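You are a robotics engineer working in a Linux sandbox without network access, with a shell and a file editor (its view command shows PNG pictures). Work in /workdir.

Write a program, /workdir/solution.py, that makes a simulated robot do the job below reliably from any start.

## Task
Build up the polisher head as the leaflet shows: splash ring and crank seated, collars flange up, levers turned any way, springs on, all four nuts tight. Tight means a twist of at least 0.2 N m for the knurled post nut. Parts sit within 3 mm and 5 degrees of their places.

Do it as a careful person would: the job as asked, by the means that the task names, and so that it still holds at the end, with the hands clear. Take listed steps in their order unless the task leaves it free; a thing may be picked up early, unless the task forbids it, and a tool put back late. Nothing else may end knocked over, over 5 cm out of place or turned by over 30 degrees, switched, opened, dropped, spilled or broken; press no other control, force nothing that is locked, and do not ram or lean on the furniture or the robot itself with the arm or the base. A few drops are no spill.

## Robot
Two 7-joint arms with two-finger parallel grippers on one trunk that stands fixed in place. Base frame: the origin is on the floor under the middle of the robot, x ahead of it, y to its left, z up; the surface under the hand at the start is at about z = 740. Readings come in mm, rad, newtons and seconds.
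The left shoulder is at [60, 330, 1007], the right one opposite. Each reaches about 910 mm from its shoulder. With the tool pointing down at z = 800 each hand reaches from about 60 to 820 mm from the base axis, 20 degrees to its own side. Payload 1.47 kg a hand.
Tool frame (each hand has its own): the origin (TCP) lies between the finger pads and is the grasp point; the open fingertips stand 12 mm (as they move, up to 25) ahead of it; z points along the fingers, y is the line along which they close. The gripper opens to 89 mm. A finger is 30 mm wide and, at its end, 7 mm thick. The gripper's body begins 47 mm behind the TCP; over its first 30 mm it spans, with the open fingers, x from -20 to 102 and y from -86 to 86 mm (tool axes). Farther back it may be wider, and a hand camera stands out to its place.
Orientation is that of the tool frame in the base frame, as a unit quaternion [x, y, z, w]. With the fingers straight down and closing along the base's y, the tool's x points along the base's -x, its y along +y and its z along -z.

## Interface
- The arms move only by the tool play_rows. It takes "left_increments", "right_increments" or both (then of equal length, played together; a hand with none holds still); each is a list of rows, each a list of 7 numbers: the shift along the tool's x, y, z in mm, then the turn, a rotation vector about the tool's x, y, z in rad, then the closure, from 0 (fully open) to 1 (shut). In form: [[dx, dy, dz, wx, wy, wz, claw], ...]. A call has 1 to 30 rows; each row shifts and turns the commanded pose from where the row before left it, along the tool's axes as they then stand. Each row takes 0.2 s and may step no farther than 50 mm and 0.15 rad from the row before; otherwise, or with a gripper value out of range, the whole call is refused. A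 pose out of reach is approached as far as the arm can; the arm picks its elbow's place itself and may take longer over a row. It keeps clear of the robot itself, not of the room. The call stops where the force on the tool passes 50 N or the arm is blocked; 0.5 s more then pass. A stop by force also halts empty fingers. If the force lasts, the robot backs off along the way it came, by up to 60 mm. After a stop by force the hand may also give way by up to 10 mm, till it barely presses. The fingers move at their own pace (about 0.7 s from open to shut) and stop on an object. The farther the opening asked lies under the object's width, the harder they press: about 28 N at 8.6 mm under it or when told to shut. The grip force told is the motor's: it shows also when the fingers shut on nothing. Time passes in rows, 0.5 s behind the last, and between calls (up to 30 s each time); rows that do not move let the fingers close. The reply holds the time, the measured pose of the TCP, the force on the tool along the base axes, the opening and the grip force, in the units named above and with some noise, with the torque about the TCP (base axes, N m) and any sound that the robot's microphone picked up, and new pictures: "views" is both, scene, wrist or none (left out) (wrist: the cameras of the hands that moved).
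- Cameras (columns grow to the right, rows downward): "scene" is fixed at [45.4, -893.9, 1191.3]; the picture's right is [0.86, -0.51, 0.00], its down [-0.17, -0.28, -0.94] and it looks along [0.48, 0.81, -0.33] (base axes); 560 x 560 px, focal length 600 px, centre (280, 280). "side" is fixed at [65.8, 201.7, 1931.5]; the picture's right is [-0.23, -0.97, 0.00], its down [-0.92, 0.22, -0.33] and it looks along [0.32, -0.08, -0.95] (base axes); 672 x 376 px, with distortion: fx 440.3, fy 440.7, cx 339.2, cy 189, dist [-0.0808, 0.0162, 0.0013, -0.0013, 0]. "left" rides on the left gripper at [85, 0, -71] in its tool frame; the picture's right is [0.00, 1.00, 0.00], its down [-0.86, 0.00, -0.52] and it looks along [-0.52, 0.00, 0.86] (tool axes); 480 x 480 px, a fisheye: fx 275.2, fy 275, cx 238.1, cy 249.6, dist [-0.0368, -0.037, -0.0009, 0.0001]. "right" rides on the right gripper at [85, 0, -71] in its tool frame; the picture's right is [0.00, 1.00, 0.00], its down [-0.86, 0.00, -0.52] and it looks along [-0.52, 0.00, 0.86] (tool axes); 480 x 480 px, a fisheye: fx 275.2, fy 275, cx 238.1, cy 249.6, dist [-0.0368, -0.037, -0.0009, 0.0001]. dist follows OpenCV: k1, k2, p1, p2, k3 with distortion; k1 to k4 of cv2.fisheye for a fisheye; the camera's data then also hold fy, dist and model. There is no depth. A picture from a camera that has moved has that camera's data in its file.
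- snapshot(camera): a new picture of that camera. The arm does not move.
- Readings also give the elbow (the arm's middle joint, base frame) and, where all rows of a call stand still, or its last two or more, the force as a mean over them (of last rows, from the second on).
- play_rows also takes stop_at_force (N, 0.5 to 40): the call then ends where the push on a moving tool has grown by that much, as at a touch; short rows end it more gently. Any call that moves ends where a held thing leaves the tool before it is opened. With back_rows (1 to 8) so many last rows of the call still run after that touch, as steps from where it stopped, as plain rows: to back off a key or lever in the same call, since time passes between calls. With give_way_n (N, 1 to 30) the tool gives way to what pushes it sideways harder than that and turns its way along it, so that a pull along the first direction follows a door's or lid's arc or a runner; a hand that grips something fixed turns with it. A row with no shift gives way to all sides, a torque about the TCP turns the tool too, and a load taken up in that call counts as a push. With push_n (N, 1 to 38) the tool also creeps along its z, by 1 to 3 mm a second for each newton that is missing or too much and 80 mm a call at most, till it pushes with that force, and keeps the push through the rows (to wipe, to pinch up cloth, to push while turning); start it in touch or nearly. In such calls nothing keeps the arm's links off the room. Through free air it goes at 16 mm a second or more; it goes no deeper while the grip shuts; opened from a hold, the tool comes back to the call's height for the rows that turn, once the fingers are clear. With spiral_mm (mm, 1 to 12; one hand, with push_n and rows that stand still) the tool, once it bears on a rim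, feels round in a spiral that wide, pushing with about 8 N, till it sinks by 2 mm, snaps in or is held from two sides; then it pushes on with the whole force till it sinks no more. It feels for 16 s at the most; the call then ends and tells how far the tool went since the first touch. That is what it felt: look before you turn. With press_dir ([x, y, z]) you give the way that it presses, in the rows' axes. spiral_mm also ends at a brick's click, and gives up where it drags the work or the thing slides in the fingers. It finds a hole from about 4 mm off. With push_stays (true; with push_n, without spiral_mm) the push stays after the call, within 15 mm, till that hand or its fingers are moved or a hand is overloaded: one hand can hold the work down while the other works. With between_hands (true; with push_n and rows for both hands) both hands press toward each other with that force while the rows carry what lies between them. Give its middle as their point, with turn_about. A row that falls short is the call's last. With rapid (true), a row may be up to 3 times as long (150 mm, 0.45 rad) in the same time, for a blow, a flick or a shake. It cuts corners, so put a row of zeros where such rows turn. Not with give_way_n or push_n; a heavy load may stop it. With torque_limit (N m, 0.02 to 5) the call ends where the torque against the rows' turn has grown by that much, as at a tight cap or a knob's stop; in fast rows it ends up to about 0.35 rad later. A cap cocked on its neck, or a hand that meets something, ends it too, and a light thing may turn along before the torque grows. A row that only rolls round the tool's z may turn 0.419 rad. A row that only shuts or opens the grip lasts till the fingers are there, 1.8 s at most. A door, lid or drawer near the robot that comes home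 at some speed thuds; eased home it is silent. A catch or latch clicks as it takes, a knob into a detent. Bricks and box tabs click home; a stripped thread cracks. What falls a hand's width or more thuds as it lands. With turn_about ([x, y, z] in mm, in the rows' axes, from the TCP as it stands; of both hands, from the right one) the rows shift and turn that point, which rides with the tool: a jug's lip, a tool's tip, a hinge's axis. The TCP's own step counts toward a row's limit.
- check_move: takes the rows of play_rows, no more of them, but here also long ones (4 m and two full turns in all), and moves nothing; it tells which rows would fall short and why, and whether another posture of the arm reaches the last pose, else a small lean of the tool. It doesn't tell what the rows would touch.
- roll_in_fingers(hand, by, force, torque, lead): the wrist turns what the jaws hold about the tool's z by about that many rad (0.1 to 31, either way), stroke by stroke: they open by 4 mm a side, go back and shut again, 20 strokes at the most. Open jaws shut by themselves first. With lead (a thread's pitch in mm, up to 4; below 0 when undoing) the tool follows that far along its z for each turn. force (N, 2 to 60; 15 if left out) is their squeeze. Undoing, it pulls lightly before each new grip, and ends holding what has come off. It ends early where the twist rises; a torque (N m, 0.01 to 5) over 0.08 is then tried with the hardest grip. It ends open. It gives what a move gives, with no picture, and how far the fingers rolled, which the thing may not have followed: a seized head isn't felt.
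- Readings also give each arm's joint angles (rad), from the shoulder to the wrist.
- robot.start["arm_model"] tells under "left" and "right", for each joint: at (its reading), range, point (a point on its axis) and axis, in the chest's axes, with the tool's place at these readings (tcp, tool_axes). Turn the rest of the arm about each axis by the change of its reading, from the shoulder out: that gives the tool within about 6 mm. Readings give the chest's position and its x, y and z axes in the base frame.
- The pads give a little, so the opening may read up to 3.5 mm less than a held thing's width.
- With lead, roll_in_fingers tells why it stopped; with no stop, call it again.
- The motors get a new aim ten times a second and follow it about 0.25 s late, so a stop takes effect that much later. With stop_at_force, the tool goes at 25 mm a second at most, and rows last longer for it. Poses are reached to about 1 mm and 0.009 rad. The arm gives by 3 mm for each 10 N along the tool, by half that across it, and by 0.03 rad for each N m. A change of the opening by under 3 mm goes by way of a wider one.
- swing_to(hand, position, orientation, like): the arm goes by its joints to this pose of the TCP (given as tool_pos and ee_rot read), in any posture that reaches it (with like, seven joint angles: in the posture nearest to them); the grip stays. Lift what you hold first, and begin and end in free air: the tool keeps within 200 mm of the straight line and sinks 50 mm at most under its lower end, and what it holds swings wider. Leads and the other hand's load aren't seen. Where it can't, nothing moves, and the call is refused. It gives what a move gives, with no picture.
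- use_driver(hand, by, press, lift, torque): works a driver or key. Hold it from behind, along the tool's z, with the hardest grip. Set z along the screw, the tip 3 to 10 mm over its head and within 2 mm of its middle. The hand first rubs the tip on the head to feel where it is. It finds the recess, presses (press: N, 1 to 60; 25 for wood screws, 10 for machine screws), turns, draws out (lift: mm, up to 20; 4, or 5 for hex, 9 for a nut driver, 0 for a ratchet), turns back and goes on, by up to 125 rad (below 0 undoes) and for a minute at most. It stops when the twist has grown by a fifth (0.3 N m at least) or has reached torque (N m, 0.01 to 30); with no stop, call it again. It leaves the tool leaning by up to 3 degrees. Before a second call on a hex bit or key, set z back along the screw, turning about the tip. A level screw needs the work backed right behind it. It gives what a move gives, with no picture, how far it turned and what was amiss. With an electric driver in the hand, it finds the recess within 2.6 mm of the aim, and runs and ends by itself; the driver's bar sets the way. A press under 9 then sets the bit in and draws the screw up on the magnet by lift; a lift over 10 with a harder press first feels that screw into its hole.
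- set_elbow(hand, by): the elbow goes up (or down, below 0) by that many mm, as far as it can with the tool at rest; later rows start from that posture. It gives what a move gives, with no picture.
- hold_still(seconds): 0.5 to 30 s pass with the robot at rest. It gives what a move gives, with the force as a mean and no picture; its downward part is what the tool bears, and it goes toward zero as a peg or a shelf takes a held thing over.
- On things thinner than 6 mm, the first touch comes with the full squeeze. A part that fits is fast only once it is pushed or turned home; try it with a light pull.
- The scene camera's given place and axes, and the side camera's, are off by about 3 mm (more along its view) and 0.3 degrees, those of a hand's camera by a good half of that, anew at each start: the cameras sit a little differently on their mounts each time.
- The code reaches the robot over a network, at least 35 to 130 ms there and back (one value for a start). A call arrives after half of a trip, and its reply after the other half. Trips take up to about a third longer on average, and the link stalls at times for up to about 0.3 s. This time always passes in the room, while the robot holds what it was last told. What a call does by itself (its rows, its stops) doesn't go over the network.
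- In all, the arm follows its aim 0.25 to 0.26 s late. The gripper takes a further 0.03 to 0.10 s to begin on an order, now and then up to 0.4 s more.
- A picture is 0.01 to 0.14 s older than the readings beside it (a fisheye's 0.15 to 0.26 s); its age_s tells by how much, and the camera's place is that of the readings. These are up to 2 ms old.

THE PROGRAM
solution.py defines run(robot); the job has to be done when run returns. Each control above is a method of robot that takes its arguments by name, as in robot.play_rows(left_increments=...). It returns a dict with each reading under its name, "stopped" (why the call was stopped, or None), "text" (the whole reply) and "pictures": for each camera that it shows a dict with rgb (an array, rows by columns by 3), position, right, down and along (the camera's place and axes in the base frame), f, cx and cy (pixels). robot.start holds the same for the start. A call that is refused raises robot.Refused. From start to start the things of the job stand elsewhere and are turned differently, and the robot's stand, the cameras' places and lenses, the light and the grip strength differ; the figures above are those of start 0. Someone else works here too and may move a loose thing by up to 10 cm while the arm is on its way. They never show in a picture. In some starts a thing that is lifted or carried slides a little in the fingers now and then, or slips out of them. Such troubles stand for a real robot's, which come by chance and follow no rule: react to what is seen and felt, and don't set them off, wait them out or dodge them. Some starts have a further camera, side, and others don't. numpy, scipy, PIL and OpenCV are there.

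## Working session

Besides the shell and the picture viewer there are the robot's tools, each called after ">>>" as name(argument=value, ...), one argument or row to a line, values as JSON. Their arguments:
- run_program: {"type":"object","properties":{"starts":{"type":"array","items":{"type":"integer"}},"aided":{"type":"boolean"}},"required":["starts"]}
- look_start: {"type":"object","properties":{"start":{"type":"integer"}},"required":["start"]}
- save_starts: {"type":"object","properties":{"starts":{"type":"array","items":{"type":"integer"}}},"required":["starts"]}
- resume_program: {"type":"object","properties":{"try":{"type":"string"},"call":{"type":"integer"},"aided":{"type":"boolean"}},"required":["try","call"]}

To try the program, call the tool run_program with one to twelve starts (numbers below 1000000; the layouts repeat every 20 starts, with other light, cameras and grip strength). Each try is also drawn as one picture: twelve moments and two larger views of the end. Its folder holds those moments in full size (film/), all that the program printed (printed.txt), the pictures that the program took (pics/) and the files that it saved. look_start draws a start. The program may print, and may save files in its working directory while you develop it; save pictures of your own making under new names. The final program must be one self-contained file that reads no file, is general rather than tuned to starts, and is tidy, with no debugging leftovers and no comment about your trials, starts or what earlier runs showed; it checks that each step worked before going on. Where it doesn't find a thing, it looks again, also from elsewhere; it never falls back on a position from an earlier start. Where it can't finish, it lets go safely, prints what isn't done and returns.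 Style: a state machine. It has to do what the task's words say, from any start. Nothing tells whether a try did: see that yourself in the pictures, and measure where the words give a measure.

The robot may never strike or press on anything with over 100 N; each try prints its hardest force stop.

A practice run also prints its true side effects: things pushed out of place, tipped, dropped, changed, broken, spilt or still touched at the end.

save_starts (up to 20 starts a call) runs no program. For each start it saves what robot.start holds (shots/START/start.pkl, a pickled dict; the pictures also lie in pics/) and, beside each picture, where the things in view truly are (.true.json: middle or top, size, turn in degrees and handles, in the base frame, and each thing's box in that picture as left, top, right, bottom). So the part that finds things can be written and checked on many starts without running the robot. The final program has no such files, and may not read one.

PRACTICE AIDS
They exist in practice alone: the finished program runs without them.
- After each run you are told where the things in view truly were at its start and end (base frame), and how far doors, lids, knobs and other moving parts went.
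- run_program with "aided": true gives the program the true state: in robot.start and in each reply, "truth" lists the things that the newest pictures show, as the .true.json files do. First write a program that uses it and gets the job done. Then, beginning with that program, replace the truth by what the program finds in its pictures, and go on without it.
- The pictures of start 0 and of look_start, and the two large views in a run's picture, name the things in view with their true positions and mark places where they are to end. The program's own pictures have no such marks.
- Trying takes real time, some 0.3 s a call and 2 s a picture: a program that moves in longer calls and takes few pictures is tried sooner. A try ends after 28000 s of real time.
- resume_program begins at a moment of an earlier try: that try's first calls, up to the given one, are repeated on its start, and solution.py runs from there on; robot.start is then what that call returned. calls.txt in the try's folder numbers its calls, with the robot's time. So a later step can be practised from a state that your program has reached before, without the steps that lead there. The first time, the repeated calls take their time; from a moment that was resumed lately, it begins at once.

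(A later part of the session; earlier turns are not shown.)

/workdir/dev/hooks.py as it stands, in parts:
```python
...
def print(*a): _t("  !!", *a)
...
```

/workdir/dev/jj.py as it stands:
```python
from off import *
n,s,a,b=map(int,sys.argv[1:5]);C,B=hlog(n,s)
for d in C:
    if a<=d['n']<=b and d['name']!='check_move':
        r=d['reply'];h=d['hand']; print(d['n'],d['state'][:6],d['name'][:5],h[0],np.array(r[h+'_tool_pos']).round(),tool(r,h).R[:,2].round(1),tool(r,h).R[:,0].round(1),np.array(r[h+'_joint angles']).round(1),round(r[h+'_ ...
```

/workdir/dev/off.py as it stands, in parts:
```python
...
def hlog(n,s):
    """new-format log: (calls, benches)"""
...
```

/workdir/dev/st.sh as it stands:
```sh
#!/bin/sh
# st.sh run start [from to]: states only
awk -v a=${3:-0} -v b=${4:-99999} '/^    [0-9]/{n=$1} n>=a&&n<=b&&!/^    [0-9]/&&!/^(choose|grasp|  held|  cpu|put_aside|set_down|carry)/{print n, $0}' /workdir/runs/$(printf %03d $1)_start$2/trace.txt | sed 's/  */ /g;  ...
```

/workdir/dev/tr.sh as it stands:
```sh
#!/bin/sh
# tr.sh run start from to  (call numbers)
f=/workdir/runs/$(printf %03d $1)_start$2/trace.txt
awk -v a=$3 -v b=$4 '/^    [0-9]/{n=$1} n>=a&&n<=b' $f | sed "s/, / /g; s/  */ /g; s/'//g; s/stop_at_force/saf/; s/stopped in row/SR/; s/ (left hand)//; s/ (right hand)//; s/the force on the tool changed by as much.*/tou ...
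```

```bash
cd /workdir && for s in 11 16 8; do echo == $s; grep -n -A12 '^tighten' runs/020_start$s/trace.txt | grep -E 'roll_in|tighten' | cut -c1-260 | head -8; done; for s in 10 13; do echo == $s; grep -n -A12 '^tighten' runs/020_start$s/trace.txt | grep -E 'roll_in|tighten' | cut -c1-260 | head -8; done
```

```text
== 11
475:tighten 721s nut [566.3 162.6 869. ] tilt 0 yaw 45 f0.0
476-    322 731s l roll_in_fingers n0 {'by': 3, 'force': 50, 'torque': 0.32, 'lead': 1.25} [563.0, 165.6, 881.4] F [-0.9, 0.2, 0.2] Tz -0.04 g 40.0 j1 0.1 j7 -0.4  
480-    326 744s l roll_in_fingers n0 {'by': 3, 'force': 50, 'torque': 0.32, 'lead': 1.25} [564.0, 164.3, 881.6] F [-0.1, 0.7, 0.2] Tz 0.03 g 40.0 j1 0.1 j7 -0.4  
484-    330 758s l roll_in_fingers n0 {'by': 3, 'force': 50, 'torque': 0.32, 'lead': 1.25} [563.7, 165.9, 881.4] F [0.0, -0.7, -0.2] Tz -0.01 g 40.0 j1 0.1 j7 -0.4  
560:tighten 884s nut [566.  -25.4 869. ] tilt 0 yaw 30 f0.0
561-    396 894s r roll_in_fingers n0 {'by': 3, 'force': 50, 'torque': 0.32, 'lead': 1.25} [565.0, -25.2, 881.3] F [-0.5, -0.1, -0.3] Tz 0.0 g 41.1 j1 0.5 j7 0.5  
565-    400 908s r roll_in_fingers n0 {'by': 3, 'force': 50, 'torque': 0.32, 'lead': 1.25} [565.5, -23.7, 881.5] F [0.6, 0.1, 0.6] Tz -0.01 g 39.9 j1 0.5 j7 0.4  
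569-    404 923s r roll_in_fingers n0 {'by': 3, 'force': 50, 'torque': 0.32, 'lead': 1.25} [565.8, -24.5, 880.9] F [0.6, -0.3, -0.6] Tz -0.02 g 39.9 j1 0.5 j7 0.4  
== 16
426:tighten 628s nut [566.7 113.4 869. ] tilt 0 yaw 45 f0.0
427-    286 647s r roll_in_fingers n0 {'by': 3, 'force': 50, 'torque': 0.32, 'lead': 1.25} [565.9, 113.7, 880.9] F [-0.5, -0.1, -0.2] Tz -0.01 g 40.6 j1 0.6 j7 0.3  
431-    290 662s r roll_in_fingers n0 {'by': 3, 'force': 50, 'torque': 0.32, 'lead': 1.25} [565.4, 113.8, 883.4] F [-0.2, -0.3, 0.1] Tz -0.04 g 41.2 j1 0.7 j7 0.4  
435-    294 676s r roll_in_fingers n0 {'by': 3, 'force': 50, 'torque': 0.32, 'lead': 1.25} [566.7, 114.2, 881.0] F [0.9, -0.1, 0.1] Tz 0.01 g 41.4 j1 0.7 j7 0.4  
510:tighten 800s nut [565.5 -74.6 869. ] tilt 0 yaw 29 f0.0
511-    359 819s r roll_in_fingers n0 {'by': 3, 'force': 50, 'torque': 0.32, 'lead': 1.25} [566.0, -74.6, 881.3] F [0.4, 0.0, -0.5] Tz 0.01 g 40.3 j1 0.3 j7 0.2  
515-    363 832s r roll_in_fingers n0 {'by': 3, 'force': 50, 'torque': 0.32, 'lead': 1.25} [565.9, -74.5, 881.7] F [0.5, 0.5, 0.5] Tz -0.02 g 40.8 j1 0.3 j7 0.4  
519-    367 847s r roll_in_fingers n0 {'by': 3, 'force': 50, 'torque': 0.32, 'lead': 1.25} [564.5, -74.3, 881.8] F [-0.3, -0.8, 0.2] Tz 0.03 g 39.9 j1 0.3 j7 0.4  
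== 8
465:tighten 658s nut [566.  -73.6 869. ] tilt 0 yaw 15 f0.0
466-    318 671s r roll_in_fingers n0 {'by': 3, 'force': 50, 'torque': 0.32, 'lead': 1.25} [566.6, -74.4, 879.5] F [-0.8, -0.8, -0.6] Tz 0.01 g 40.2 j1 -0.4 j7 -1.9  the twist at the wrist rose to the torque asked for
536:tighten 784s nut [565.9 114.4 869. ] tilt 0 yaw 45 f0.0
537-    378 824s r roll_in_fingers n0 {'by': 3, 'force': 50, 'torque': 0.32, 'lead': 1.25} [566.2, 113.7, 880.0] F [0.4, -0.4, -0.8] Tz 0.02 g 41.1 j1 0.7 j7 0.2  
541-    382 860s r roll_in_fingers n0 {'by': 3, 'force': 50, 'torque': 0.32, 'lead': 1.25} [566.0, 113.4, 879.9] F [0.7, 0.1, -0.3] Tz -0.01 g 40.9 j1 0.6 j7 -0.5  
545-    386 895s r roll_in_fingers n0 {'by': 3, 'force': 50, 'torque': 0.32, 'lead': 1.25} [566.0, 115.0, 881.8] F [0.6, -1.0, 0.0] Tz 0.04 g 39.6 j1 0.6 j7 -0.0  
613:tighten 1025s nut [378.  -73.7 869. ] tilt 0 yaw 60 f0.0
614-    444 1044s r roll_in_fingers n0 {'by': 3, 'force': 50, 'torque': 0.32, 'lead': 1.25} [378.0, -75.2, 878.1] F [0.1, -0.4, -0.2] Tz 0.01 g 40.8 j1 0.2 j7 -0.2  
== 10
497:tighten 747s nut [ 516.8 -123.6  869. ] tilt 0 yaw 30 f0.0
498-    323 760s r roll_in_fingers n0 {'by': 3, 'force': 50, 'torque': 0.32, 'lead': 1.25} [516.5, -124.5, 880.5] F [0.6, -0.3, -0.9] Tz 0.0 g 40.5 j1 0.0 j7 -2.2  the twist at the wrist rose to the torque asked for
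567:tighten 870s nut [516.1  64.4 869. ] tilt 0 yaw 45 f0.0
568-    382 884s r roll_in_fingers n0 {'by': 3, 'force': 50, 'torque': 0.32, 'lead': 1.25} [515.9, 63.8, 880.0] F [-0.5, 0.6, 0.1] Tz -0.03 g 40.5 j1 0.2 j7 -2.1  the twist at the wrist rose to the torque asked for
637:tighten 992s nut [ 328.8 -124.3  869. ] tilt 0 yaw 15 f0.0
638-    441 1001s r roll_in_fingers n0 {'by': 3, 'force': 50, 'torque': 0.32, 'lead': 1.25} [327.6, -123.3, 881.1] F [-0.1, 0.1, -0.6] Tz -0.02 g 40.8 j1 -0.1 j7 0.5  
642-    445 1033s r roll_in_fingers n0 {'by': 3, 'force': 50, 'torque': 0.32, 'lead': 1.25} [328.3, -123.3, 881.8] F [0.6, 0.1, 0.1] Tz 0.01 g 40.5 j1 0.2 j7 -0.5  the twist at the wrist rose to the torque asked for
707:tighten 1133s nut [328.1  63.7 869. ] tilt 0 yaw 45 f0.0
== 13
429:tighten 618s nut [515.9 213.4 869. ] tilt 0 yaw 45 f0.0
430-    284 644s l roll_in_fingers n0 {'by': 3, 'force': 50, 'torque': 0.32, 'lead': 1.25} [518.1, 214.7, 879.3] F [0.4, -0.5, 0.1] Tz -0.01 g 40.2 j1 0.1 j7 0.7  the twist at the wrist rose to the torque asked for
499:tighten 747s nut [516.3  25.4 869. ] tilt 0 yaw 45 f0.0
500-    343 778s r roll_in_fingers n0 {'by': 3, 'force': 50, 'torque': 0.32, 'lead': 1.25} [515.5, 25.1, 880.6] F [-0.6, 0.0, 0.6] Tz 0.0 g 40.7 j1 0.5 j7 0.4  
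504-    347 796s r roll_in_fingers n0 {'by': 3, 'force': 50, 'torque': 0.32, 'lead': 1.25} [516.7, 25.9, 881.2] F [0.7, -0.1, -0.1] Tz 0.05 g 40.4 j1 0.1 j7 -2.1  the twist at the wrist rose to the torque asked for
568:tighten 899s nut [328.3  25.  869. ] tilt 0 yaw 60 f0.0
569-    401 912s r roll_in_fingers n0 {'by': 3, 'force': 50, 'torque': 0.32, 'lead': 1.25} [328.1, 25.7, 880.9] F [-0.5, 0.0, 0.1] Tz 0.02 g 40.4 j1 0.4 j7 -2.3  the twist at the wrist rose to the torque asked for
632:tighten 1007s nut [327.9 213.  869. ] tilt 0 yaw 30 f0.0
```

```bash
cd /workdir && sh dev/tr.sh 20 11 280 336 170; cat > dev/t21.py <<'E'
from off import *
C,B=hlog(20,11)
for d in C:
    if d['n'] in (322,326): print(d['reply']['text'])
E
cd dev && python t21.py
```

```text
 280 648s l n13 [566.3 162.5 886.2] F [0.5 -0.6 0.4] Tz 0.0 g 39.2 j1 0.4 j2.4 
 281 649s l n2 [566.1 162.3 886.8] F [-0.1 1.5 0.7] Tz -0.01 g 39.2 j1 0.4 j2.4 
 282 650s l n1 [566.6 162.7 887.0] F [1.0 0.5 -0.5] Tz 0.02 g 26.4 j1 0.4 j2.4 
 283 653s l n13 {torque_limit: 0.25} [566.9 164.0 885.7] F [1.2 2.2 3.5] Tz 0.0 g 26.4 j1 -0.2 j-2.4 
 284 654s l n1 [566.1 162.7 884.1] F [1.1 -0.2 -1.1] Tz -0.01 g 39.5 j1 -0.2 j-2.4 
 285 657s l n13 [565.9 162.0 884.3] F [0.4 0.4 0.2] Tz 0.02 g 39.5 j1 0.4 j2.4 
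 286 658s l n2 [566.3 163.7 886.0] F [0.1 -0.4 -0.2] Tz 0.03 g 39.5 j1 0.4 j2.4 
 287 659s l n1 [566.1 163.6 886.0] F [0.2 0.3 0.3] Tz 0.01 g 26.9 j1 0.4 j2.4 
 288 662s l n13 {torque_limit: 0.25} [566.1 164.0 885.1] F [-0.7 0.0 0.3] Tz 0.0 g 26.9 j1 -0.2 j-2.4 
 289 663s l n1 [566.0 164.0 885.1] F [-0.3 -0.4 -0.8] Tz 0.03 g 39.0 j1 -0.2 j-2.4 
 290 666s l n13 [566.3 163.1 884.1] F [-0.3 0.5 -0.2] Tz 0.02 g 39.0 j1 0.4 j2.4 
 291 667s l n2 [566.1 163.4 885.9] F [-0.5 -0.6 0.0] Tz -0.02 g 39.0 j1 0.4 j2.4 
 292 668s l n1 [565.9 163.5 885.8] F [-0.5 -0.5 0.7] Tz 0.01 g 26.3 j1 0.4 j2.4 
 293 672s l n13 {torque_limit: 0.25} [566.3 163.9 884.7] F [0.5 2.5 -0.2] Tz -0.02 g 26.0 j1 -0.2 j-2.4 
 294 673s l n1 [566.0 163.1 884.7] F [-0.5 0.0 -0.1] Tz 0.01 g 39.4 j1 -0.2 j-2.4 
 295 676s l n13 [566.7 163.1 884.5] F [0.9 -0.5 0.1] Tz 0.03 g 39.4 j1 0.4 j2.4 
 296 677s l n2 [566.5 162.6 883.3] F [-0.2 0.2 0.8] Tz 0.02 g 39.4 j1 0.4 j2.4 
 297 678s l n1 [566.6 162.7 883.3] F [0.4 0.5 -0.3] Tz 0.0 g 27.0 j1 0.4 j2.4 
 298 681s l n13 {torque_limit: 0.25} [567.2 163.9 882.6] F [-0.2 3.2 0.2] Tz -0.01 g 27.0 j1 -0.2 j-2.4 
 299 682s l n1 [566.0 162.6 882.9] F [0.2 -0.6 0.1] Tz 0.01 g 39.1 j1 -0.2 j-2.4 
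 300 685s l n13 [566.1 162.8 882.7] F [0.0 0.2 0.1] Tz 0.04 g 39.1 j1 0.4 j2.4 
 301 686s l n2 [566.2 162.8 883.0] F [0.1 -0.8 0.5] Tz -0.02 g 39.1 j1 0.4 j2.4 
 302 687s l n1 [566.5 163.0 883.0] F [1.0 1.1 -0.6] Tz 0.03 g 26.4 j1 0.4 j2.4 
 303 690s l n13 {torque_limit: 0.25} [566.2 163.8 882.2] F [-2.5 3.6 1.0] Tz 0.01 g 26.0 j1 -0.2 j-2.4 
 304 692s l n1 [566.2 163.9 882.2] F [-0.4 0.5 0.0] Tz -0.01 g 39.5 j1 -0.2 j-2.4 
 305 695s l n13 [566.5 162.6 882.0] F [0.9 -0.5 0.8] Tz 0.01 g 39.5 j1 0.4 j2.4 
 306 696s l n2 [566.2 162.6 882.3] F [-0.2 -0.1 0.1] Tz -0.01 g 39.5 j1 0.4 j2.4 
 307 696s l n1 [566.7 162.9 882.4] F [1.4 0.3 -0.1] Tz 0.01 g 26.8 j1 0.4 j2.4 
 308 700s l n13 {torque_limit: 0.25} [567.0 164.0 881.3] F [0.5 3.2 0.1] Tz 0.01 g 26.8 j1 -0.2 j-2.4 
 309 701s l n1 [566.4 162.1 881.4] F [0.4 0.4 0.0] Tz -0.01 g 39.0 j1 -0.2 j-2.4 
 310 704s l n13 [566.9 162.7 880.7] F [-0.8 -0.8 -0.3] Tz -0.01 g 39.0 j1 0.4 j2.4 
 311 705s l n2 [565.6 162.8 881.6] F [-0.2 -0.2 -0.8] Tz -0.01 g 39.0 j1 0.4 j2.4 
 312 706s l n1 [566.4 162.9 881.7] F [0.6 2.4 -0.2] Tz 0.02 g 26.3 j1 0.4 j2.4 
 313 710s l n13 {torque_limit: 0.25} [565.0 163.8 880.2] F [-2.0 2.6 0.6] Tz 0.02 g 26.3 j1 -0.2 j-2.4 
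 314 711s l n1 [565.7 162.4 880.3] F [-0.5 0.5 -0.1] Tz 0.01 g 39.5 j1 -0.2 j-2.4 
 315 714s l n13 [565.7 162.8 880.6] F [-0.5 0.1 -0.2] Tz 0.0 g 39.5 j1 0.4 j2.4 
 316 715s l n2 [566.6 162.0 881.5] F [-0.5 -0.6 0.2] Tz -0.03 g 39.5 j1 0.4 j2.4 
 317 716s l n1 [566.8 162.2 881.5] F [1.7 0.2 0.2] Tz -0.06 g 27.0 j1 0.4 j2.4 
 318 718s l n13 {torque_limit: 0.25} [565.2 161.7 881.2] F [-0.7 0.6 0.4] Tz 0.0 g 26.6 j1 0.3 j1.5 SR 3: the torque grew by the amount asked; the commanded pose is now t
 319 719s l n1 [565.2 161.6 881.2] F [0.3 -0.5 0.0] Tz -0.01 g 40.0 j1 0.3 j1.5 
 320 720s l n3 [565.3 161.9 881.3] F [0.7 0.0 0.2] Tz 0.02 g 40.0 j1 0.4 j2.6 
 321 721s l n2 [566.4 162.4 881.4] F [-0.1 0.0 0.0] Tz -0.02 g 40.0 j1 0.4 j2.6 
tighten 721s nut [566.3 162.6 869. ] tilt 0 yaw 45 f0.0
 322 731s l roll_in_fingers n0 {by: 3 force: 50 torque: 0.32 lead: 1.25} [563.0 165.6 881.4] F [-0.9 0.2 0.2] Tz -0.04 g 40.0 j1 0.1 j-0.4 
 323 731s l n1 [563.0 165.6 881.4] F [0.1 -0.3 0.2] Tz 0.02 g 40.0 j1 0.1 j-0.4 
 324 734s l n8 [562.8 165.7 880.9] F [-0.1 0.0 0.1] Tz 0.01 g 40.0 j1 0.4 j2.5 
 325 734s l n2 [565.7 162.3 881.6] F [0.1 0.3 -0.3] Tz 0.0 g 40.0 j1 0.4 j2.5 
 326 744s l roll_in_fingers n0 {by: 3 force: 50 torque: 0.32 lead: 1.25} [564.0 164.3 881.6] F [-0.1 0.7 0.2] Tz 0.03 g 40.0 j1 0.1 j-0.4 
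 327 744s l n1 [564.0 164.4 881.6] F [0.8 0.9 0.7] Tz 0.01 g 40.0 j1 0.1 j-0.4 
 328 747s l n8 [563.5 164.0 881.5] F [0.7 0.2 0.7] Tz 0.0 g 40.0 j1 0.4 j2.5 
 329 748s l n2 [566.7 163.7 881.5] F [0.1 -0.4 -0.5] Tz -0.01 g 40.0 j1 0.4 j2.5 
 330 758s l roll_in_fingers n0 {by: 3 force: 50 torque: 0.32 lead: 1.25} [563.7 165.9 881.4] F [0.0 -0.7 -0.2] Tz -0.01 g 40.0 j1 0.1 j-0.4 
 331 759s l n1 [563.7 165.9 881.4] F [-0.7 0.1 0.7] Tz 0.0 g 40.0 j1 0.1 j-0.4 
 332 761s l n8 [562.7 165.5 880.4] F [-0.1 -0.3 0.1] Tz 0.02 g 40.0 j1 0.4 j2.5 
 333 762s l n2 [566.8 162.6 882.0] F [-0.3 0.4 0.3] Tz 0.02 g 40.0 j1 0.4 j2.5 
 334 771s l roll_in_fingers n0 {by: 3 force: 50 torque: 0.32 lead: 1.25} [564.6 164.5 882.0] F [-0.1 0.2 0.3] Tz -0.02 g 40.0 j1 0.1 j-0.4 
 335 772s l n1 [564.6 164.5 882.0] F [-0.1 -0.1 -0.4] Tz -0.01 g 40.0 j1 0.1 j-0.4 
 336 774s l n8 [564.8 165.0 882.3] F [0.2 -0.6 0.3] Tz 0.01 g 40.0 j1 0.4 j2.5 
clock: 730.6
left_tool_pos: [563.0, 165.6, 881.4]
left_ee_rot: [0.934, -0.358, 0.0, 0.0]
left_wrist_force: [-0.9, 0.2, 0.2]
left_mean force: [0.17, 0.34, -0.29]
left_wrist_torque: [0.02, 0.0, -0.04]
left_finger_gap: 40.0
left_finger_force: 0.1
left_joint angles: [0.082, 0.297, 0.253, 1.93, -0.091, 0.927, -0.353]
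left_elbow: [195.0, 304.6, 1274.2]
right_tool_pos: [329.9, -521.3, 1026.9]
right_ee_rot: [0.989, 0.149, -0.003, 0.002]
right_wrist_force: [0.6, -0.2, -0.1]
right_mean force: [-0.11, 0.17, 0.06]
right_wrist_torque: [-0.03, 0.0, 0.01]
right_finger_gap: 88.7
right_finger_force: 0.0
right_joint angles: [-0.168, -0.545, -0.354, 2.337, -0.194, 1.328, -0.726]
right_elbow: [-51.6, -331.1, 1284.1]
chest position: [-0.0, -0.1, 1007.1]
chest axes: [[1.0, 0.0, 0.0], [0.0, 1.0, 0.0], [0.0, 0.0, 1.0]]
fingers rolled: 3.002
strokes: 2
clock: 743.8
left_tool_pos: [564.0, 164.3, 881.6]
left_ee_rot: [0.925, -0.38, -0.001, 0.0]
left_wrist_force: [-0.1, 0.7, 0.2]
left_mean force: [-0.03, 0.19, 0.13]
left_wrist_torque: [-0.02, -0.01, 0.03]
left_finger_gap: 40.0
left_finger_force: 0.0
left_joint angles: [0.084, 0.302, 0.253, 1.923, -0.091, 0.93, -0.4]
left_elbow: [196.6, 307.7, 1273.2]
right_tool_pos: [329.9, -521.3, 1026.9]
right_ee_rot: [0.989, 0.149, -0.003, 0.002]
right_wrist_force: [0.2, 0.3, -0.6]
right_mean force: [-0.13, -0.02, -0.07]
right_wrist_torque: [0.0, 0.03, 0.0]
right_finger_gap: 88.7
right_finger_force: 0.0
right_joint angles: [-0.168, -0.545, -0.354, 2.337, -0.194, 1.328, -0.726]
right_elbow: [-51.6, -331.1, 1284.1]
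chest position: [-0.0, -0.1, 1007.1]
chest axes: [[1.0, 0.0, 0.0], [0.0, 1.0, 0.0], [0.0, 0.0, 1.0]]
fingers rolled: 3.002
strokes: 2
```

```bash
cd /workdir/dev && cat > t21.py <<'E'
from off import *
import sys
run=int(sys.argv[1])
for f in sorted(glob.glob(f'/workdir/runs/{run:03d}_start*')):
    s=int(f.split('start')[1]); C,B=hlog(run,s); line='';t=0;pw=0;gf=0
    for d in C:
        r=d['reply'];h=d['hand']
        if d['name']=='check_move': continue
        w=r[h+'_joint angles'][6]
        if d['state']=='run_down' and 'torque_limit' in d['args']:
            t+=abs(w-pw); gf=r[h+'_finger_force']
            if r['stopped']: line+=' S@%.1f'%t
            elif t>30: line+=' (%.0f:%.2f)'%(t,r[h+'_wrist_torque'][2])
        if d['name']=='roll_in_fingers': line+=' [%.1f/%d %s]'%(r['fingers rolled'],r['strokes'],'OK' if 'asked' in (r['stopped'] or '') else (r['stopped'] or '')[:30])
        if d['state']=='let_go' and line: print(s,h[0],'gf',gf,line); line='';t=0
        pw=w
E
python t21.py 20; ls /workdir/runs/020_start11
```

```text
10 r gf 27.8  (33:-0.01) S@37.7 [0.3/2 OK]
10 r gf 28.2  (34:0.02) S@36.0 [0.3/2 OK]
10 r gf 28.1  (33:0.17) S@33.7 [3.0/2 ] [1.8/4 OK]
10 r gf 27.3  (34:0.00) S@37.9 [3.0/2 ] [0.0/2 OK]
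11 l gf 19.7  (34:0.01) (39:0.02) S@40.2 [3.0/2 ] [3.0/2 ] [3.0/2 ] [3.0/2 ]
11 r gf 19.5  (31:0.02) (36:0.20) S@39.2 [3.0/2 ] [3.0/2 ] [3.0/2 ] [3.0/3 ]
11 r gf 19.4  (32:0.05) S@36.0 [3.0/2 ] [3.0/2 ] [3.0/2 ] [3.0/2 ]
11 r gf 20.1  (31:0.00) (36:0.01) S@38.3 [3.0/2 ] [3.0/2 ] [3.0/2 ] [3.0/2 ]
13 l gf 27.6  (33:-0.03) S@38.0 [1.7/4 OK]
13 r gf 27.3  (31:0.05) (36:0.04) S@36.3 [3.0/5 ] [0.3/2 OK]
13 r gf 28.0  (31:0.03) (36:0.04) S@38.3 [0.0/2 OK]
13 r gf 27.9  (32:0.01) S@35.8 [0.3/2 OK]
15 r gf 22.1  (34:0.05) S@35.5 [3.0/2 ] [3.0/3 ] [3.0/2 ] [3.0/2 ]
15 l gf 21.4  (33:0.01) S@35.7 [0.3/2 OK]
15 r gf 22.6  (33:0.02) S@37.0 [3.0/2 ] [3.0/2 ] [0.9/2 OK]
15 r gf 21.8  (33:0.07) S@33.7 [3.0/2 ] [0.7/2 OK]
16 r gf 20.7  (34:-0.03) S@36.3 [3.0/3 ] [3.0/2 ] [3.0/2 ] [3.0/2 ]
16 r gf 20.6  (30:0.02) (35:0.03) S@35.7 [3.0/3 ] [3.0/2 ] [3.0/2 ] [3.0/2 ]
16 r gf 20.8  (32:0.00) S@36.1 [3.0/2 ] [3.0/2 ] [3.0/2 ] [3.0/3 ]
16 r gf 20.5  (31:0.03) S@35.3 [3.0/3 ] [0.0/2 OK]
17 r gf 27.7  (34:0.01) S@36.0 [0.0/2 OK]
17 l gf 28.0  (31:0.03) (35:0.11) S@36.1 [3.0/2 ] [0.0/2 OK]
17 r gf 28.1  (32:-0.01) S@35.9 [3.0/2 ] [0.0/2 OK]
17 r gf 27.9  (33:0.12) S@33.6 [0.5/2 OK]
19 r gf 27.5  (32:0.00) S@35.3 [3.0/2 ] [1.4/4 OK]
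19 r gf 27.8  (31:-0.05) (35:0.13) S@35.8 [0.3/2 OK]
19 r gf 27.3  (33:0.05) S@36.9 [1.6/4 OK]
19 r gf 27.7  (33:0.02) S@36.9 [0.0/2 OK]
2 r gf 27.8  (30:0.03) (35:0.04) S@35.5 [0.0/2 OK]
2 r gf 27.5  (32:0.01) S@36.3 [0.3/2 OK]
2 r gf 28.2  (31:0.00) (36:0.01) S@38.3 [0.4/2 OK]
8 r gf 25.7  (32:-0.02) S@35.6 [0.4/2 OK]
8 r gf 25.5  (32:0.01) S@36.2 [3.0/6 ] [3.0/5 ] [3.0/5 ] [0.0/2 OK]
8 r gf 26.6  (34:0.05) S@37.4 [3.0/3 ] [3.0/5 ] [3.0/5 ] [3.0/2 ]
8 l gf 25.8  (32:0.00) S@35.8 [3.0/3 ] [3.0/6 ] [3.0/2 ] [3.0/6 ]
calls.txt
film
film.png
log.pkl
pics
printed.txt
solution.py
trace.txt
```

```bash
cd /workdir/dev && python jj.py 20 2 488 524 | cut -c1-170; sh tr.sh 20 2 515 530 230
```

```text
488 run_do play_ l [567. 165. 885.] [ 0.  0. -1.] [-0.6 -0.8 -0. ] [-1.9 -0.5  2.1  1.9  0.5  1.  -2.2] 1251 26.1
489 run_do play_ l [567. 164. 885.] [ 0.  0. -1.] [-0.6 -0.8 -0. ] [-1.9 -0.5  2.1  1.9  0.5  1.  -2.2] 1251 39.6
490 run_do play_ l [567. 164. 886.] [ 0. -0. -1.] [-0.9  0.5 -0. ] [-1.7 -1.2  1.5  1.8  1.2  1.5  2.2] 1126 39.6
491 run_do play_ l [567. 164. 885.] [ 0. -0. -1.] [-0.9  0.5 -0. ] [-1.7 -1.2  1.5  1.8  1.2  1.5  2.2] 1126 39.6
492 run_do play_ l [567. 164. 885.] [ 0. -0. -1.] [-0.9  0.5 -0. ] [-1.7 -1.2  1.5  1.8  1.2  1.5  2.2] 1126 26.8
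493 run_do play_ l [566. 164. 884.] [ 0.  0. -1.] [-0.6 -0.8 -0. ] [-1.9 -0.5  2.1  1.9  0.5  1.  -2.3] 1251 26.0
494 run_do play_ l [566. 164. 884.] [ 0.  0. -1.] [-0.6 -0.8 -0. ] [-1.9 -0.5  2.1  1.9  0.5  1.  -2.3] 1251 39.7
495 run_do play_ l [567. 164. 883.] [ 0.  0. -1.] [-0.9  0.5 -0. ] [-1.7 -1.2  1.5  1.8  1.2  1.5  2.3] 1124 39.7
496 run_do play_ l [567. 164. 885.] [-0. -0. -1.] [-0.9  0.5  0. ] [-1.7 -1.2  1.5  1.8  1.2  1.5  2.3] 1126 39.7
497 run_do play_ l [567. 164. 885.] [-0. -0. -1.] [-0.9  0.5  0. ] [-1.7 -1.2  1.5  1.8  1.2  1.5  2.3] 1126 26.8
498 run_do play_ l [566. 163. 884.] [-0. -0. -1.] [-0.6 -0.8  0. ] [-1.9 -0.5  2.1  1.9  0.5  1.  -2.3] 1248 26.0
499 run_do play_ l [567. 164. 884.] [-0. -0. -1.] [-0.6 -0.8  0. ] [-1.9 -0.5  2.1  1.9  0.5  1.  -2.3] 1248 39.5
500 run_do play_ l [568. 164. 884.] [-0. -0. -1.] [-0.9  0.5  0. ] [-1.7 -1.2  1.5  1.8  1.2  1.5  2.3] 1121 39.5
501 run_do play_ l [566. 164. 883.] [ 0.  0. -1.] [-0.9  0.5 -0. ] [-1.7 -1.2  1.5  1.8  1.2  1.5  2.2] 1124 39.5
502 run_do play_ l [566. 164. 883.] [ 0. -0. -1.] [-0.9  0.5 -0. ] [-1.7 -1.2  1.5  1.8  1.2  1.5  2.2] 1124 27.0
503 run_do play_ l [566. 164. 882.] [ 0. -0. -1.] [-0.6 -0.8  0. ] [-1.9 -0.5  2.1  1.9  0.5  1.  -2.3] 1249 27.0
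504 run_do play_ l [566. 164. 882.] [-0. -0. -1.] [-0.6 -0.8  0. ] [-1.9 -0.5  2.1  1.9  0.5  1.  -2.3] 1250 40.0
505 run_do play_ l [567. 164. 882.] [ 0. -0. -1.] [-0.9  0.5 -0. ] [-1.7 -1.2  1.5  1.8  1.2  1.5  2.3] 1120 40.0
506 run_do play_ l [567. 164. 883.] [ 0. -0. -1.] [-0.9  0.5 -0. ] [-1.7 -1.2  1.5  1.8  1.2  1.5  2.3] 1120 40.0
507 run_do play_ l [567. 163. 883.] [ 0.  0. -1.] [-0.9  0.5 -0. ] [-1.7 -1.2  1.5  1.8  1.2  1.5  2.3] 1120 26.7
508 run_do play_ l [567. 165. 882.] [ 0.  0. -1.] [-0.6 -0.8 -0. ] [-1.9 -0.5  2.1  1.9  0.5  1.  -2.2] 1246 26.7
509 run_do play_ l [566. 163. 882.] [ 0.  0. -1.] [-0.6 -0.8 -0. ] [-1.9 -0.5  2.1  1.9  0.5  1.  -2.2] 1248 39.4
510 run_do play_ l [566. 164. 882.] [ 0.  0. -1.] [-0.9  0.5 -0. ] [-1.7 -1.2  1.5  1.8  1.2  1.5  2.3] 1120 39.4
511 run_do play_ l [567. 164. 881.] [-0.  0. -1.] [-0.9  0.5  0. ] [-1.7 -1.2  1.5  1.8  1.2  1.5  2.3] 1126 39.4
512 run_do play_ l [567. 164. 881.] [-0. -0. -1.] [-0.9  0.5  0. ] [-1.7 -1.2  1.5  1.8  1.2  1.5  2.3] 1122 26.3
513 run_do play_ l [567. 164. 880.] [-0. -0. -1.] [ 0.9 -0.4 -0. ] [-1.8 -0.8  1.8  1.9  0.8  1.2 -0.6] 1202 26.9
514 run_do play_ l [567. 164. 880.] [-0. -0. -1.] [ 0.9 -0.4 -0. ] [-1.8 -0.8  1.8  1.9  0.8  1.2 -0.6] 1202 40.1
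515 run_do play_ l [567. 164. 881.] [-0.  0. -1.] [-1.   0.3  0. ] [-1.7 -1.2  1.5  1.8  1.2  1.5  2.4] 1120 40.1
516 run_do play_ l [567. 165. 881.] [-0. -0. -1.] [ 0.2 -1.   0. ] [-1.8 -0.7  2.   1.9  0.7  1.1 -1.5] 1227 40.1
517 run_do play_ l [566. 162. 881.] [ 0.  0. -1.] [-1.   0.2 -0. ] [-2.7 -0.3  3.1  1.9  0.   0.9 -3.1] 1272 40.1
518 recove play_ l [566. 162. 880.] [ 0.  0. -1.] [-1.   0.2 -0. ] [-2.7 -0.3  3.1  1.9  0.   0.9 -3.1] 1271 40.1
519 recove play_ l [566. 162. 880.] [ 0.  0. -1.] [-1.   0.2 -0. ] [-2.7 -0.3  3.1  1.9  0.   0.9 -3.1] 1271 40.1
520 recove play_ l [566. 161. 906.] [ 0.  0. -1.] [-1.   0.2 -0. ] [-2.7 -0.3  3.   1.9  0.   1.  -3.1] 1274 40.1
521 recove play_ l [565. 161. 930.] [ 0.  0. -1.] [-1.   0.2 -0. ] [-2.7 -0.2  3.   1.9  0.   1.1 -3.1] 1280 40.1
522 recove play_ l [566. 162. 960.] [ 0. -0. -1.] [-1.  -0.2 -0. ] [-2.4 -0.2  2.7  1.8  0.1  1.1 -2.7] 1281 89.0
523 search play_ l [ 328.  559. 1025.] [-0. -0. -1.] [-0.3 -0.9  0. ] [-2.7  0.8  2.3  2.2 -0.6  1.5 -2.1] 1243 89.0
524 search swing l [ 328.  559. 1025.] [-0. -0. -1.] [-0.3 -0.9  0. ] [-0.6 -0.4 -0.1  2.3 -0.   1.3 -2.6] 1294 89.0
 515 1167s l n8 [567.3 164.2 880.9] F [-0.7 0.5 -0.8] Tz -0.01 g 40.1 j1 -1.7 j2.4 
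 516 1173s l n30 [567.4 164.6 880.6] F [0.4 -0.9 0.2] Tz -0.03 g 40.1 j1 -1.8 j-1.5 
 517 1177s l n16 [566.1 161.7 880.6] F [-0.5 0.2 -0.2] Tz -0.01 g 40.1 j1 -2.7 j-3.1 
 !! run_down: the left hand did not get to its aim: left hand out of reach approached as far as the arm can: row 15 (row 15: joint 3 7 at its end (1 is at the shoulder); short by 2.0 mm and 0.087 rad)
recover 1177s nut [566.8 163.6 869. ] tilt 0 yaw 45 f0.5
 518 1178s l n3 [565.6 161.8 879.9] F [0.3 -0.9 0.6] Tz 0.02 g 40.1 j1 -2.7 j-3.1 
 519 1179s l n1 [565.6 161.8 880.0] F [-0.2 -0.3 -0.3] Tz -0.01 g 40.1 j1 -2.7 j-3.1 
 520 1180s l n4 [565.6 161.3 906.5] F [-0.5 -0.1 -0.8] Tz 0.01 g 40.1 j1 -2.7 j-3.1 
 521 1182s l n3 [564.6 160.9 929.9] F [0.1 -0.2 -0.1] Tz 0.03 g 40.1 j1 -2.7 j-3.1 
 522 1183s l n6 [565.7 161.7 959.9] F [-0.1 -0.1 0.4] Tz -0.04 g 89.0 j1 -2.4 j-2.7 PIC 
choose 1183s 
search 1183s 
 523 1187s l n13 [327.9 559.3 1024.9] F [0.4 0.0 0.3] Tz 0.02 g 89.0 j1 -2.7 j-2.1 
 524 1191s l swing_to n0 [328.0 558.7 1024.8] F [-0.8 -1.3 -0.3] Tz 0.01 g 89.0 j1 -0.6 j-2.6 
 525 1193s l n6 [381.8 501.5 1025.1] F [0.3 0.2 1.1] Tz -0.02 g 89.0 j1 -0.4 j-2.9 PIC 
 526 1195s l n11 [400.3 179.1 1025.0] F [1.0 0.0 0.6] Tz -0.02 g 89.0 j1 -0.0 j-2.9 PIC 
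 527 1198s l n10 [595.7 402.6 1022.8] F [0.1 -0.2 -0.6] Tz 0.01 g 89.0 j1 -0.2 j-2.9 PIC 
 528 1201s l n9 [337.5 560.7 1024.7] F [-0.2 0.1 1.0] Tz 0.01 g 89.0 j1 -0.6 j-2.6 
 529 1204s r n11 [380.9 -429.9 1024.4] F [0.0 -0.2 -0.6] Tz -0.02 g 88.8 j1 0.0 j-2.7 PIC 
 530 1206s r n10 [399.1 -131.4 1025.3] F [-0.1 -0.4 0.2] Tz 0.05 g 88.8 j1 0.4 j-2.6 PIC 
```

```bash
cd /workdir/dev && python jj.py 20 2 440 482 | cut -c1-30,68-130; sh st.sh 20 2 425 490
```

```text
440 run_do play_ r [378. -24. [ 0.3  0.   0.4  2.3 -0.   0.8 -2.6] 1302 39.6
441 tighte roll_ r [378. -24. [ 0.3  0.   0.4  2.3 -0.   0.8 -2.2] 1302 40.4
442 let_go play_ r [378. -24. [ 0.3  0.   0.4  2.3 -0.   0.8 -2.2] 1302 38.9
443 let_go play_ r [379. -24. [ 0.3 -0.   0.4  2.2  0.   0.9 -2.2] 1300 38.9
444 inspec play_ r [ 445. -421 ] [-0.1 -0.2 -0.1  2.4 -0.   0.9 -2. ] 1304 88.6
445 inspec play_ r [ 330. -444 ] [-0.3 -0.6 -0.1  2.7 -0.1  1.  -2.1] 1285 88.6
447 approa play_ r [ 387. -436 ] [-0.2 -0.1 -0.1  2.7 -0.   0.5 -2.1] 1305 40.1
448 grasp play_ r [ 386. -434.] [-0.2 -0.1 -0.1  2.7 -0.   0.5 -2.1] 1301 40.1
449 grasp play_ r [ 387. -435.] [-0.2  0.  -0.1  2.7  0.   0.4 -2.2] 1296 40.1
450 grasp play_ r [ 387. -435.] [-0.2  0.  -0.1  2.7  0.   0.4 -2.2] 1301 26.6
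451 grasp play_ r [ 386. -434.] [-0.2 -0.1 -0.1  2.7 -0.   0.5 -2.1] 1299 26.6
452 carry play_ r [ 325. -255.] [ 0.2 -0.4  0.1  2.9  0.1  0.6 -2.3] 1298 26.6
453 set_do play_ r [ 325. -257 ] [ 0.2 -0.2  0.1  2.9  0.1  0.4 -2.3] 1304 26.6
454 set_do play_ r [ 326. -257 ] [ 0.2 -0.2  0.1  2.9  0.1  0.4 -2.3] 1305 26.6
455 set_do play_ r [ 326. -257 ] [ 0.2 -0.2  0.1  2.9  0.1  0.4 -2.3] 1305 39.6
456 set_do play_ r [ 325. -259 ] [ 0.2 -0.3  0.1  2.9  0.1  0.6 -2.3] 1296 39.6
457 inspec play_ r [ 283. -298 ] [ 0.1 -0.9  0.   2.9  0.   1.1 -2.2] 1235 88.8
458 inspec play_ r [ 368. -215 ] [ 0.2 -0.4  0.2  2.6  0.1  0.9 -2.1] 1298 88.8
459 approa play_ r [ 331. -521 ] [-0.3 -0.5 -0.2  2.4 -0.1  1.3 -1.9] 1287 88.8
461 approa play_ l [ 324. -258 ] [-1.4 -1.   2.3  1.4  0.7  1.1 -1.1] 1146 39.2
462 grasp play_ l [ 324. -257.] [-1.4 -1.   2.3  1.4  0.7  1.1 -1.1] 1145 39.2
463 grasp play_ l [ 326. -255.] [-1.5 -1.   2.3  1.4  0.8  1.1 -1.1] 1132 39.2
464 grasp play_ l [ 326. -255.] [-1.5 -1.   2.3  1.4  0.8  1.1 -1.1] 1132 27.0
465 grasp play_ l [ 326. -256.] [-1.4 -1.   2.3  1.4  0.8  1.1 -1.1] 1141 27.0
466 carry play_ l [564. 166. 9-1.8 -0.6  1.9  1.9  0.6  1.1 -1.2] 1239 27.0
467 seat play_ l [566. 164. 901.8 -0.6  1.9  1.9  0.6  1.1 -1.2] 1235 27.0
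468 seat play_ l [566. 164. 901.8 -0.6  1.9  1.9  0.6  1.1 -1.2] 1235 27.0
469 seat play_ l [567. 165. 901.8 -0.6  1.9  1.9  0.6  1.1 -1.2] 1235 27.0
470 seat play_ l [566. 166. 901.8 -0.6  1.9  1.9  0.6  1.1 -1.2] 1238 27.0
471 seat play_ l [566. 164. 901.8 -0.6  1.9  1.9  0.6  1.1 -1.2] 1234 27.0
472 seat play_ l [565. 165. 881.8 -0.6  1.9  1.9  0.7  1.1 -1.2] 1231 26.5
473 run_do play_ l [567. 165. [-2.  -0.5  2.2  1.9  0.5  1.  -2.5] 1254 26.5
474 run_do play_ l [566. 165. [-2.  -0.5  2.2  1.9  0.5  1.  -2.5] 1255 39.6
475 run_do play_ l [566. 166. [-1.7 -1.1  1.5  1.8  1.2  1.5  2.2] 1129 39.6
476 run_do play_ l [566. 163. [-1.7 -1.1  1.5  1.8  1.1  1.5  2.2] 1134 39.6
477 run_do play_ l [567. 163. [-1.7 -1.1  1.5  1.8  1.1  1.5  2.2] 1127 26.8
478 run_do play_ l [566. 164. [-1.9 -0.5  2.1  1.9  0.5  1.  -2.2] 1251 26.8
479 run_do play_ l [566. 164. [-1.9 -0.5  2.1  1.9  0.5  1.  -2.2] 1248 39.2
480 run_do play_ l [567. 162. [-1.7 -1.2  1.5  1.8  1.2  1.5  2.2] 1127 39.2
481 run_do play_ l [566. 164. [-1.7 -1.2  1.5  1.8  1.2  1.5  2.2] 1128 39.2
482 run_do play_ l [566. 164. [-1.7 -1.2  1.5  1.8  1.2  1.5  2.2] 1130 26.6
440 tighten 1015s nut [378.2 -23.8 869 ] tilt 0 yaw 45 f0.0
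441 let_go 1029s nut [378.2 -23.8 869 ] tilt 0 yaw 45 f0.0
443 !! the nut is in place
443 inspect 1032s nut [ 387.5 -434.3 756 ] tilt 0 yaw 0 f0.0
445 approach 1037s nut [ 386.8 -433.6 756 ] tilt 0 yaw 0 f0.0
447 plan right MAT [ 325.6 -257.9 756 ] tilt 0 open 39.5 square True
456 inspect 1056s nut [ 325 -256.5 756 ] tilt 0 yaw 40 f0.5
458 approach 1060s nut [ 325 -257.3 756 ] tilt 0 yaw 0 f0.5
461 plan left seat [566.8 163.6 869 ] tilt 0 open 39.5 square True
466 seat 1082s nut [ 325.2 -256.3 756 ] tilt 0 yaw 0 f0.5
472 run_down 1089s nut [566.8 163.6 869 ] tilt 0 yaw 45 f0.5
```

```bash
cd /workdir/dev && sh st.sh 20 3 150 215 150; echo; sh tr.sh 20 15 212 245 170 | grep -v choose
```

```text
150 plan right seat [566.9 63.7 835 ] tilt 0 open 37.0 square True
155 seat 451s lever [ 303.2 -408.2 759.9] tilt 13 yaw -30 f0.0
158 let_go 463s lever [566.9 63.7 835 ] tilt 0 yaw -118 f0.0
160 !! the lever is in place
160 inspect 466s lever [ 385.2 -551.7 759.9] tilt 13 yaw -90 f0.0
164 approach 475s lever [ 386.1 -551.6 759.9] tilt 13 yaw -89 f0.0
166 plan right seat [378.9 64.2 835 ] tilt 0 open 37.0 square True
171 seat 492s lever [ 386.4 -550.8 759.9] tilt 13 yaw -90 f0.0
174 let_go 501s lever [378.9 64.2 835 ] tilt 0 yaw -45 f0.0
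176 !! the lever is in place
176 inspect 504s lever [ 390.6 -182.6 759.9] tilt 13 yaw 177 f0.0
178 approach 508s lever [ 390.4 -182.3 761 ] tilt 16 yaw 176 f0.0
178 !! no way was found to pick up a lever
178 inspect 508s lever [ 390.4 -182.3 761 ] tilt 16 yaw 176 f1.0
180 approach 515s lever [ 390.6 -182.7 761.5] tilt 16 yaw 176 f1.0
180 !! no way was found to pick up a lever
180 inspect 515s lever [ 390.6 -182.7 761.5] tilt 16 yaw 176 f2.0
182 approach 521s lever [ 390.6 -182.8 761.5] tilt 16 yaw 176 f2.0
182 !! no way was found to pick up a lever
182 inspect 521s lever [ 390.6 -182.8 761.5] tilt 16 yaw 176 f3.0
184 approach 527s lever [ 390.7 -182.7 760 ] tilt 14 yaw 177 f3.0
184 !! no way was found to pick up a lever
184 search 527s 
185 inspect 537s lever [ 390.7 -182.6 759.9] tilt 13 yaw 177 f0.0
187 approach 542s lever [ 390.3 -182.7 759.9] tilt 13 yaw 177 f0.0
190 plan left MAT [ 341.3 -204.2 760.1] tilt 13 open 27.5 square False
199 inspect 570s lever [ 340.8 -207.4 759.9] tilt 13 yaw -179 f0.5
202 approach 580s lever [ 343 -205.7 759.9] tilt 13 yaw -180 f0.5
205 plan left seat [ 378.5 -123.8 835 ] tilt 0 open 37.0 square True
210 seat 602s lever [ 340.6 -206.6 759.9] tilt 13 yaw 180 f0.5
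212 let_go 608s lever [ 378.5 -123.8 835 ] tilt 0 yaw 45 f0.5
214 !! the lever is in place
214 inspect 611s spring [ 393.1 -380.8 758 ] tilt 0 yaw 0 f0.0

 212 483s r n5 [516.6 63.9 907.1] F [0.3 0.3 -0.9] Tz 0.01 g 34.3 j1 0.3 j1.1 PIC 
 !! the spring is in place
inspect 483s spring [ 257.1 -338.2 758. ] tilt 0 yaw 0 f0.0
 213 486s r n13 [308.9 -309.3 902.5] F [0.6 0.3 -0.2] Tz -0.01 g 88.9 j1 -0.1 j1.1 PIC 
 214 488s r n5 [204.9 -366.2 907.0] F [0.5 0.3 0.5] Tz 0.04 g 88.9 j1 -0.2 j0.9 PIC 
approach 488s spring [ 257.9 -340.3 758. ] tilt 0 yaw 0 f0.0
 216 491s r n8 [257.1 -340.2 805.4] F [-0.1 0.6 0.5] Tz 0.01 g 33.9 j1 -0.3 j0.5 PIC 
 plan right seat [ 516.4 -124.2 853. ] tilt 0 open 34.0 square True
grasp 491s spring [ 258.2 -339.9 758. ] tilt 0 yaw 0 f0.0
 217 492s r n2 [258.4 -340.0 805.4] F [0.1 0.5 0.1] Tz 0.02 g 33.9 j1 -0.3 j0.5 
 218 493s r n8 {saf: 6.0} [258.0 -340.1 803.6] F [0.2 -0.5 -0.3] Tz 0.01 g 33.9 j1 -0.3 j0.5 
 !! grasp: the fingers met something on the way to a spring
recover 493s spring [ 258.2 -339.9 758. ] tilt 0 yaw 0 f0.0
 219 494s r n3 [258.2 -340.1 803.7] F [0.2 0.3 0.3] Tz 0.01 g 33.9 j1 -0.3 j0.5 
 220 495s r n1 [258.1 -340.1 803.7] F [-0.4 1.0 0.4] Tz 0.04 g 33.9 j1 -0.3 j0.5 
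 221 496s r n4 [257.2 -340.1 828.4] F [0.3 1.1 0.4] Tz 0.0 g 33.9 j1 -0.3 j0.5 
 222 499s r n10 [258.6 -340.9 930.7] F [0.9 -0.9 0.2] Tz 0.01 g 33.9 j1 -0.4 j0.5 
 223 500s r n3 [258.1 -341.0 960.2] F [-0.4 0.4 0.6] Tz 0.01 g 88.2 j1 -0.4 j0.5 PIC 
inspect 500s spring [ 313.3 -299.6 758. ] tilt 0 yaw 0 f0.0
 224 502s r n5 [289.6 -354.2 904.1] F [0.9 -0.3 0.4] Tz 0.01 g 88.2 j1 -0.3 j0.1 PIC 
 225 504s r n5 [336.9 -244.8 905.4] F [-0.8 0.4 -0.5] Tz 0.02 g 88.2 j1 -0.2 j0.4 PIC 
approach 504s spring [ 313.8 -299.5 758. ] tilt 0 yaw 0 f0.0
 227 506s r n8 [314.2 -299.2 806.4] F [0.2 -0.4 -0.3] Tz -0.02 g 34.0 j1 -0.3 j0.4 PIC 
 plan right seat [ 516.4 -124.2 853. ] tilt 0 open 34.0 square True
grasp 506s spring [ 313.2 -299.1 758. ] tilt 0 yaw 0 f0.0
 228 507s r n2 [313.3 -299.3 806.4] F [-0.4 0.5 0.4] Tz 0.0 g 34.0 j1 -0.2 j0.4 
 229 510s r n8 {saf: 6.0} [313.0 -299.2 767.9] F [1.0 0.3 -0.4] Tz -0.03 g 34.0 j1 -0.3 j0.4 
 230 510s r n1 [312.8 -299.1 767.7] F [-0.2 0.4 -0.1] Tz -0.01 g 20.8 j1 -0.3 j0.4 
 231 512s r n4 [313.0 -299.1 789.8] F [0.5 -0.3 -0.1] Tz 0.02 g 20.8 j1 -0.3 j0.4 
carry 512s spring [ 313.2 -299.1 758. ] tilt 0 yaw 0 f0.0
 232 516s r n16 [515.7 -122.3 904.9] F [-0.2 0.1 -0.5] Tz -0.01 g 20.8 j1 -0.2 j0.8 PIC 
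 held [0.4 0. 9.7] d [ 0.4 0. -0.3] [-0.3 0.2 -0. ]
seat 516s spring [ 313.2 -299.1 758. ] tilt 0 yaw 0 f0.0
 233 517s r n2 [516.2 -124.0 904.8] F [-0.1 0.5 -0.4] Tz 0.03 g 20.8 j1 -0.2 j0.8 
 234 521s r n16 {saf: 6.0} [516.4 -124.6 862.6] F [0.9 0.7 1.5] Tz 0.0 g 20.8 j1 -0.2 j0.8 SR 16: touch
let_go 521s spring [ 516.4 -124.2 853. ] tilt 0 yaw 15 f0.0
 235 522s r n1 [516.3 -124.6 862.6] F [-0.3 0.0 -1.0] Tz -0.01 g 33.9 j1 -0.2 j0.8 
 236 523s r n5 [516.3 -124.6 906.2] F [-0.1 0.7 0.8] Tz -0.02 g 33.9 j1 -0.2 j0.8 PIC 
 !! the spring is in place
inspect 523s spring [ 250.1 -432.2 758. ] tilt 0 yaw 0 f0.0
 237 527s r n12 [301.1 -401.8 904.0] F [-0.4 -0.3 0.1] Tz 0.0 g 89.2 j1 -0.5 j0.6 PIC 
 238 528s r n5 [200.1 -464.2 905.1] F [-0.2 1.0 0.1] Tz -0.02 g 89.2 j1 -0.7 j0.3 PIC 
approach 528s spring [ 250.4 -432.8 758. ] tilt 0 yaw 0 f0.0
 240 531s r n8 [248.6 -432.4 806.1] F [-0.6 0.0 -0.2] Tz 0.01 g 33.4 j1 -0.5 j0.3 PIC 
 plan right seat [328.6 64. 853. ] tilt 0 open 34.0 square True
grasp 531s spring [ 250.5 -432.8 758. ] tilt 0 yaw 0 f0.0
 241 532s r n2 [251.4 -433.3 805.5] F [0.4 0.6 0.3] Tz 0.0 g 33.4 j1 -0.5 j0.3 
 242 534s r n8 {saf: 6.0} [251.4 -432.7 767.5] F [0.0 0.2 0.2] Tz -0.03 g 33.4 j1 -0.5 j0.3 
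 243 535s r n1 [251.3 -432.7 767.4] F [-0.1 0.0 0.2] Tz -0.03 g 20.6 j1 -0.5 j0.3 
 244 537s r n4 [251.6 -432.8 789.2] F [-0.4 0.0 -0.3] Tz -0.02 g 20.6 j1 -0.5 j0.3 
carry 537s spring [ 250.5 -432.8 758. ] tilt 0 yaw 0 f0.0
 245 543s r n28 [328.7 64.9 905.8] F [-0.4 0.4 -0.3] Tz 0.01 g 20.6 j1 0.2 j0.3 PIC 
 held [-0.5 0. 9.4] d [-0.5 0. -0.6] [ 0.2 -0.2 -0. ]
seat 543s spring [ 250.5 -432.8 758. ] tilt 0 yaw 0 f0.0
```

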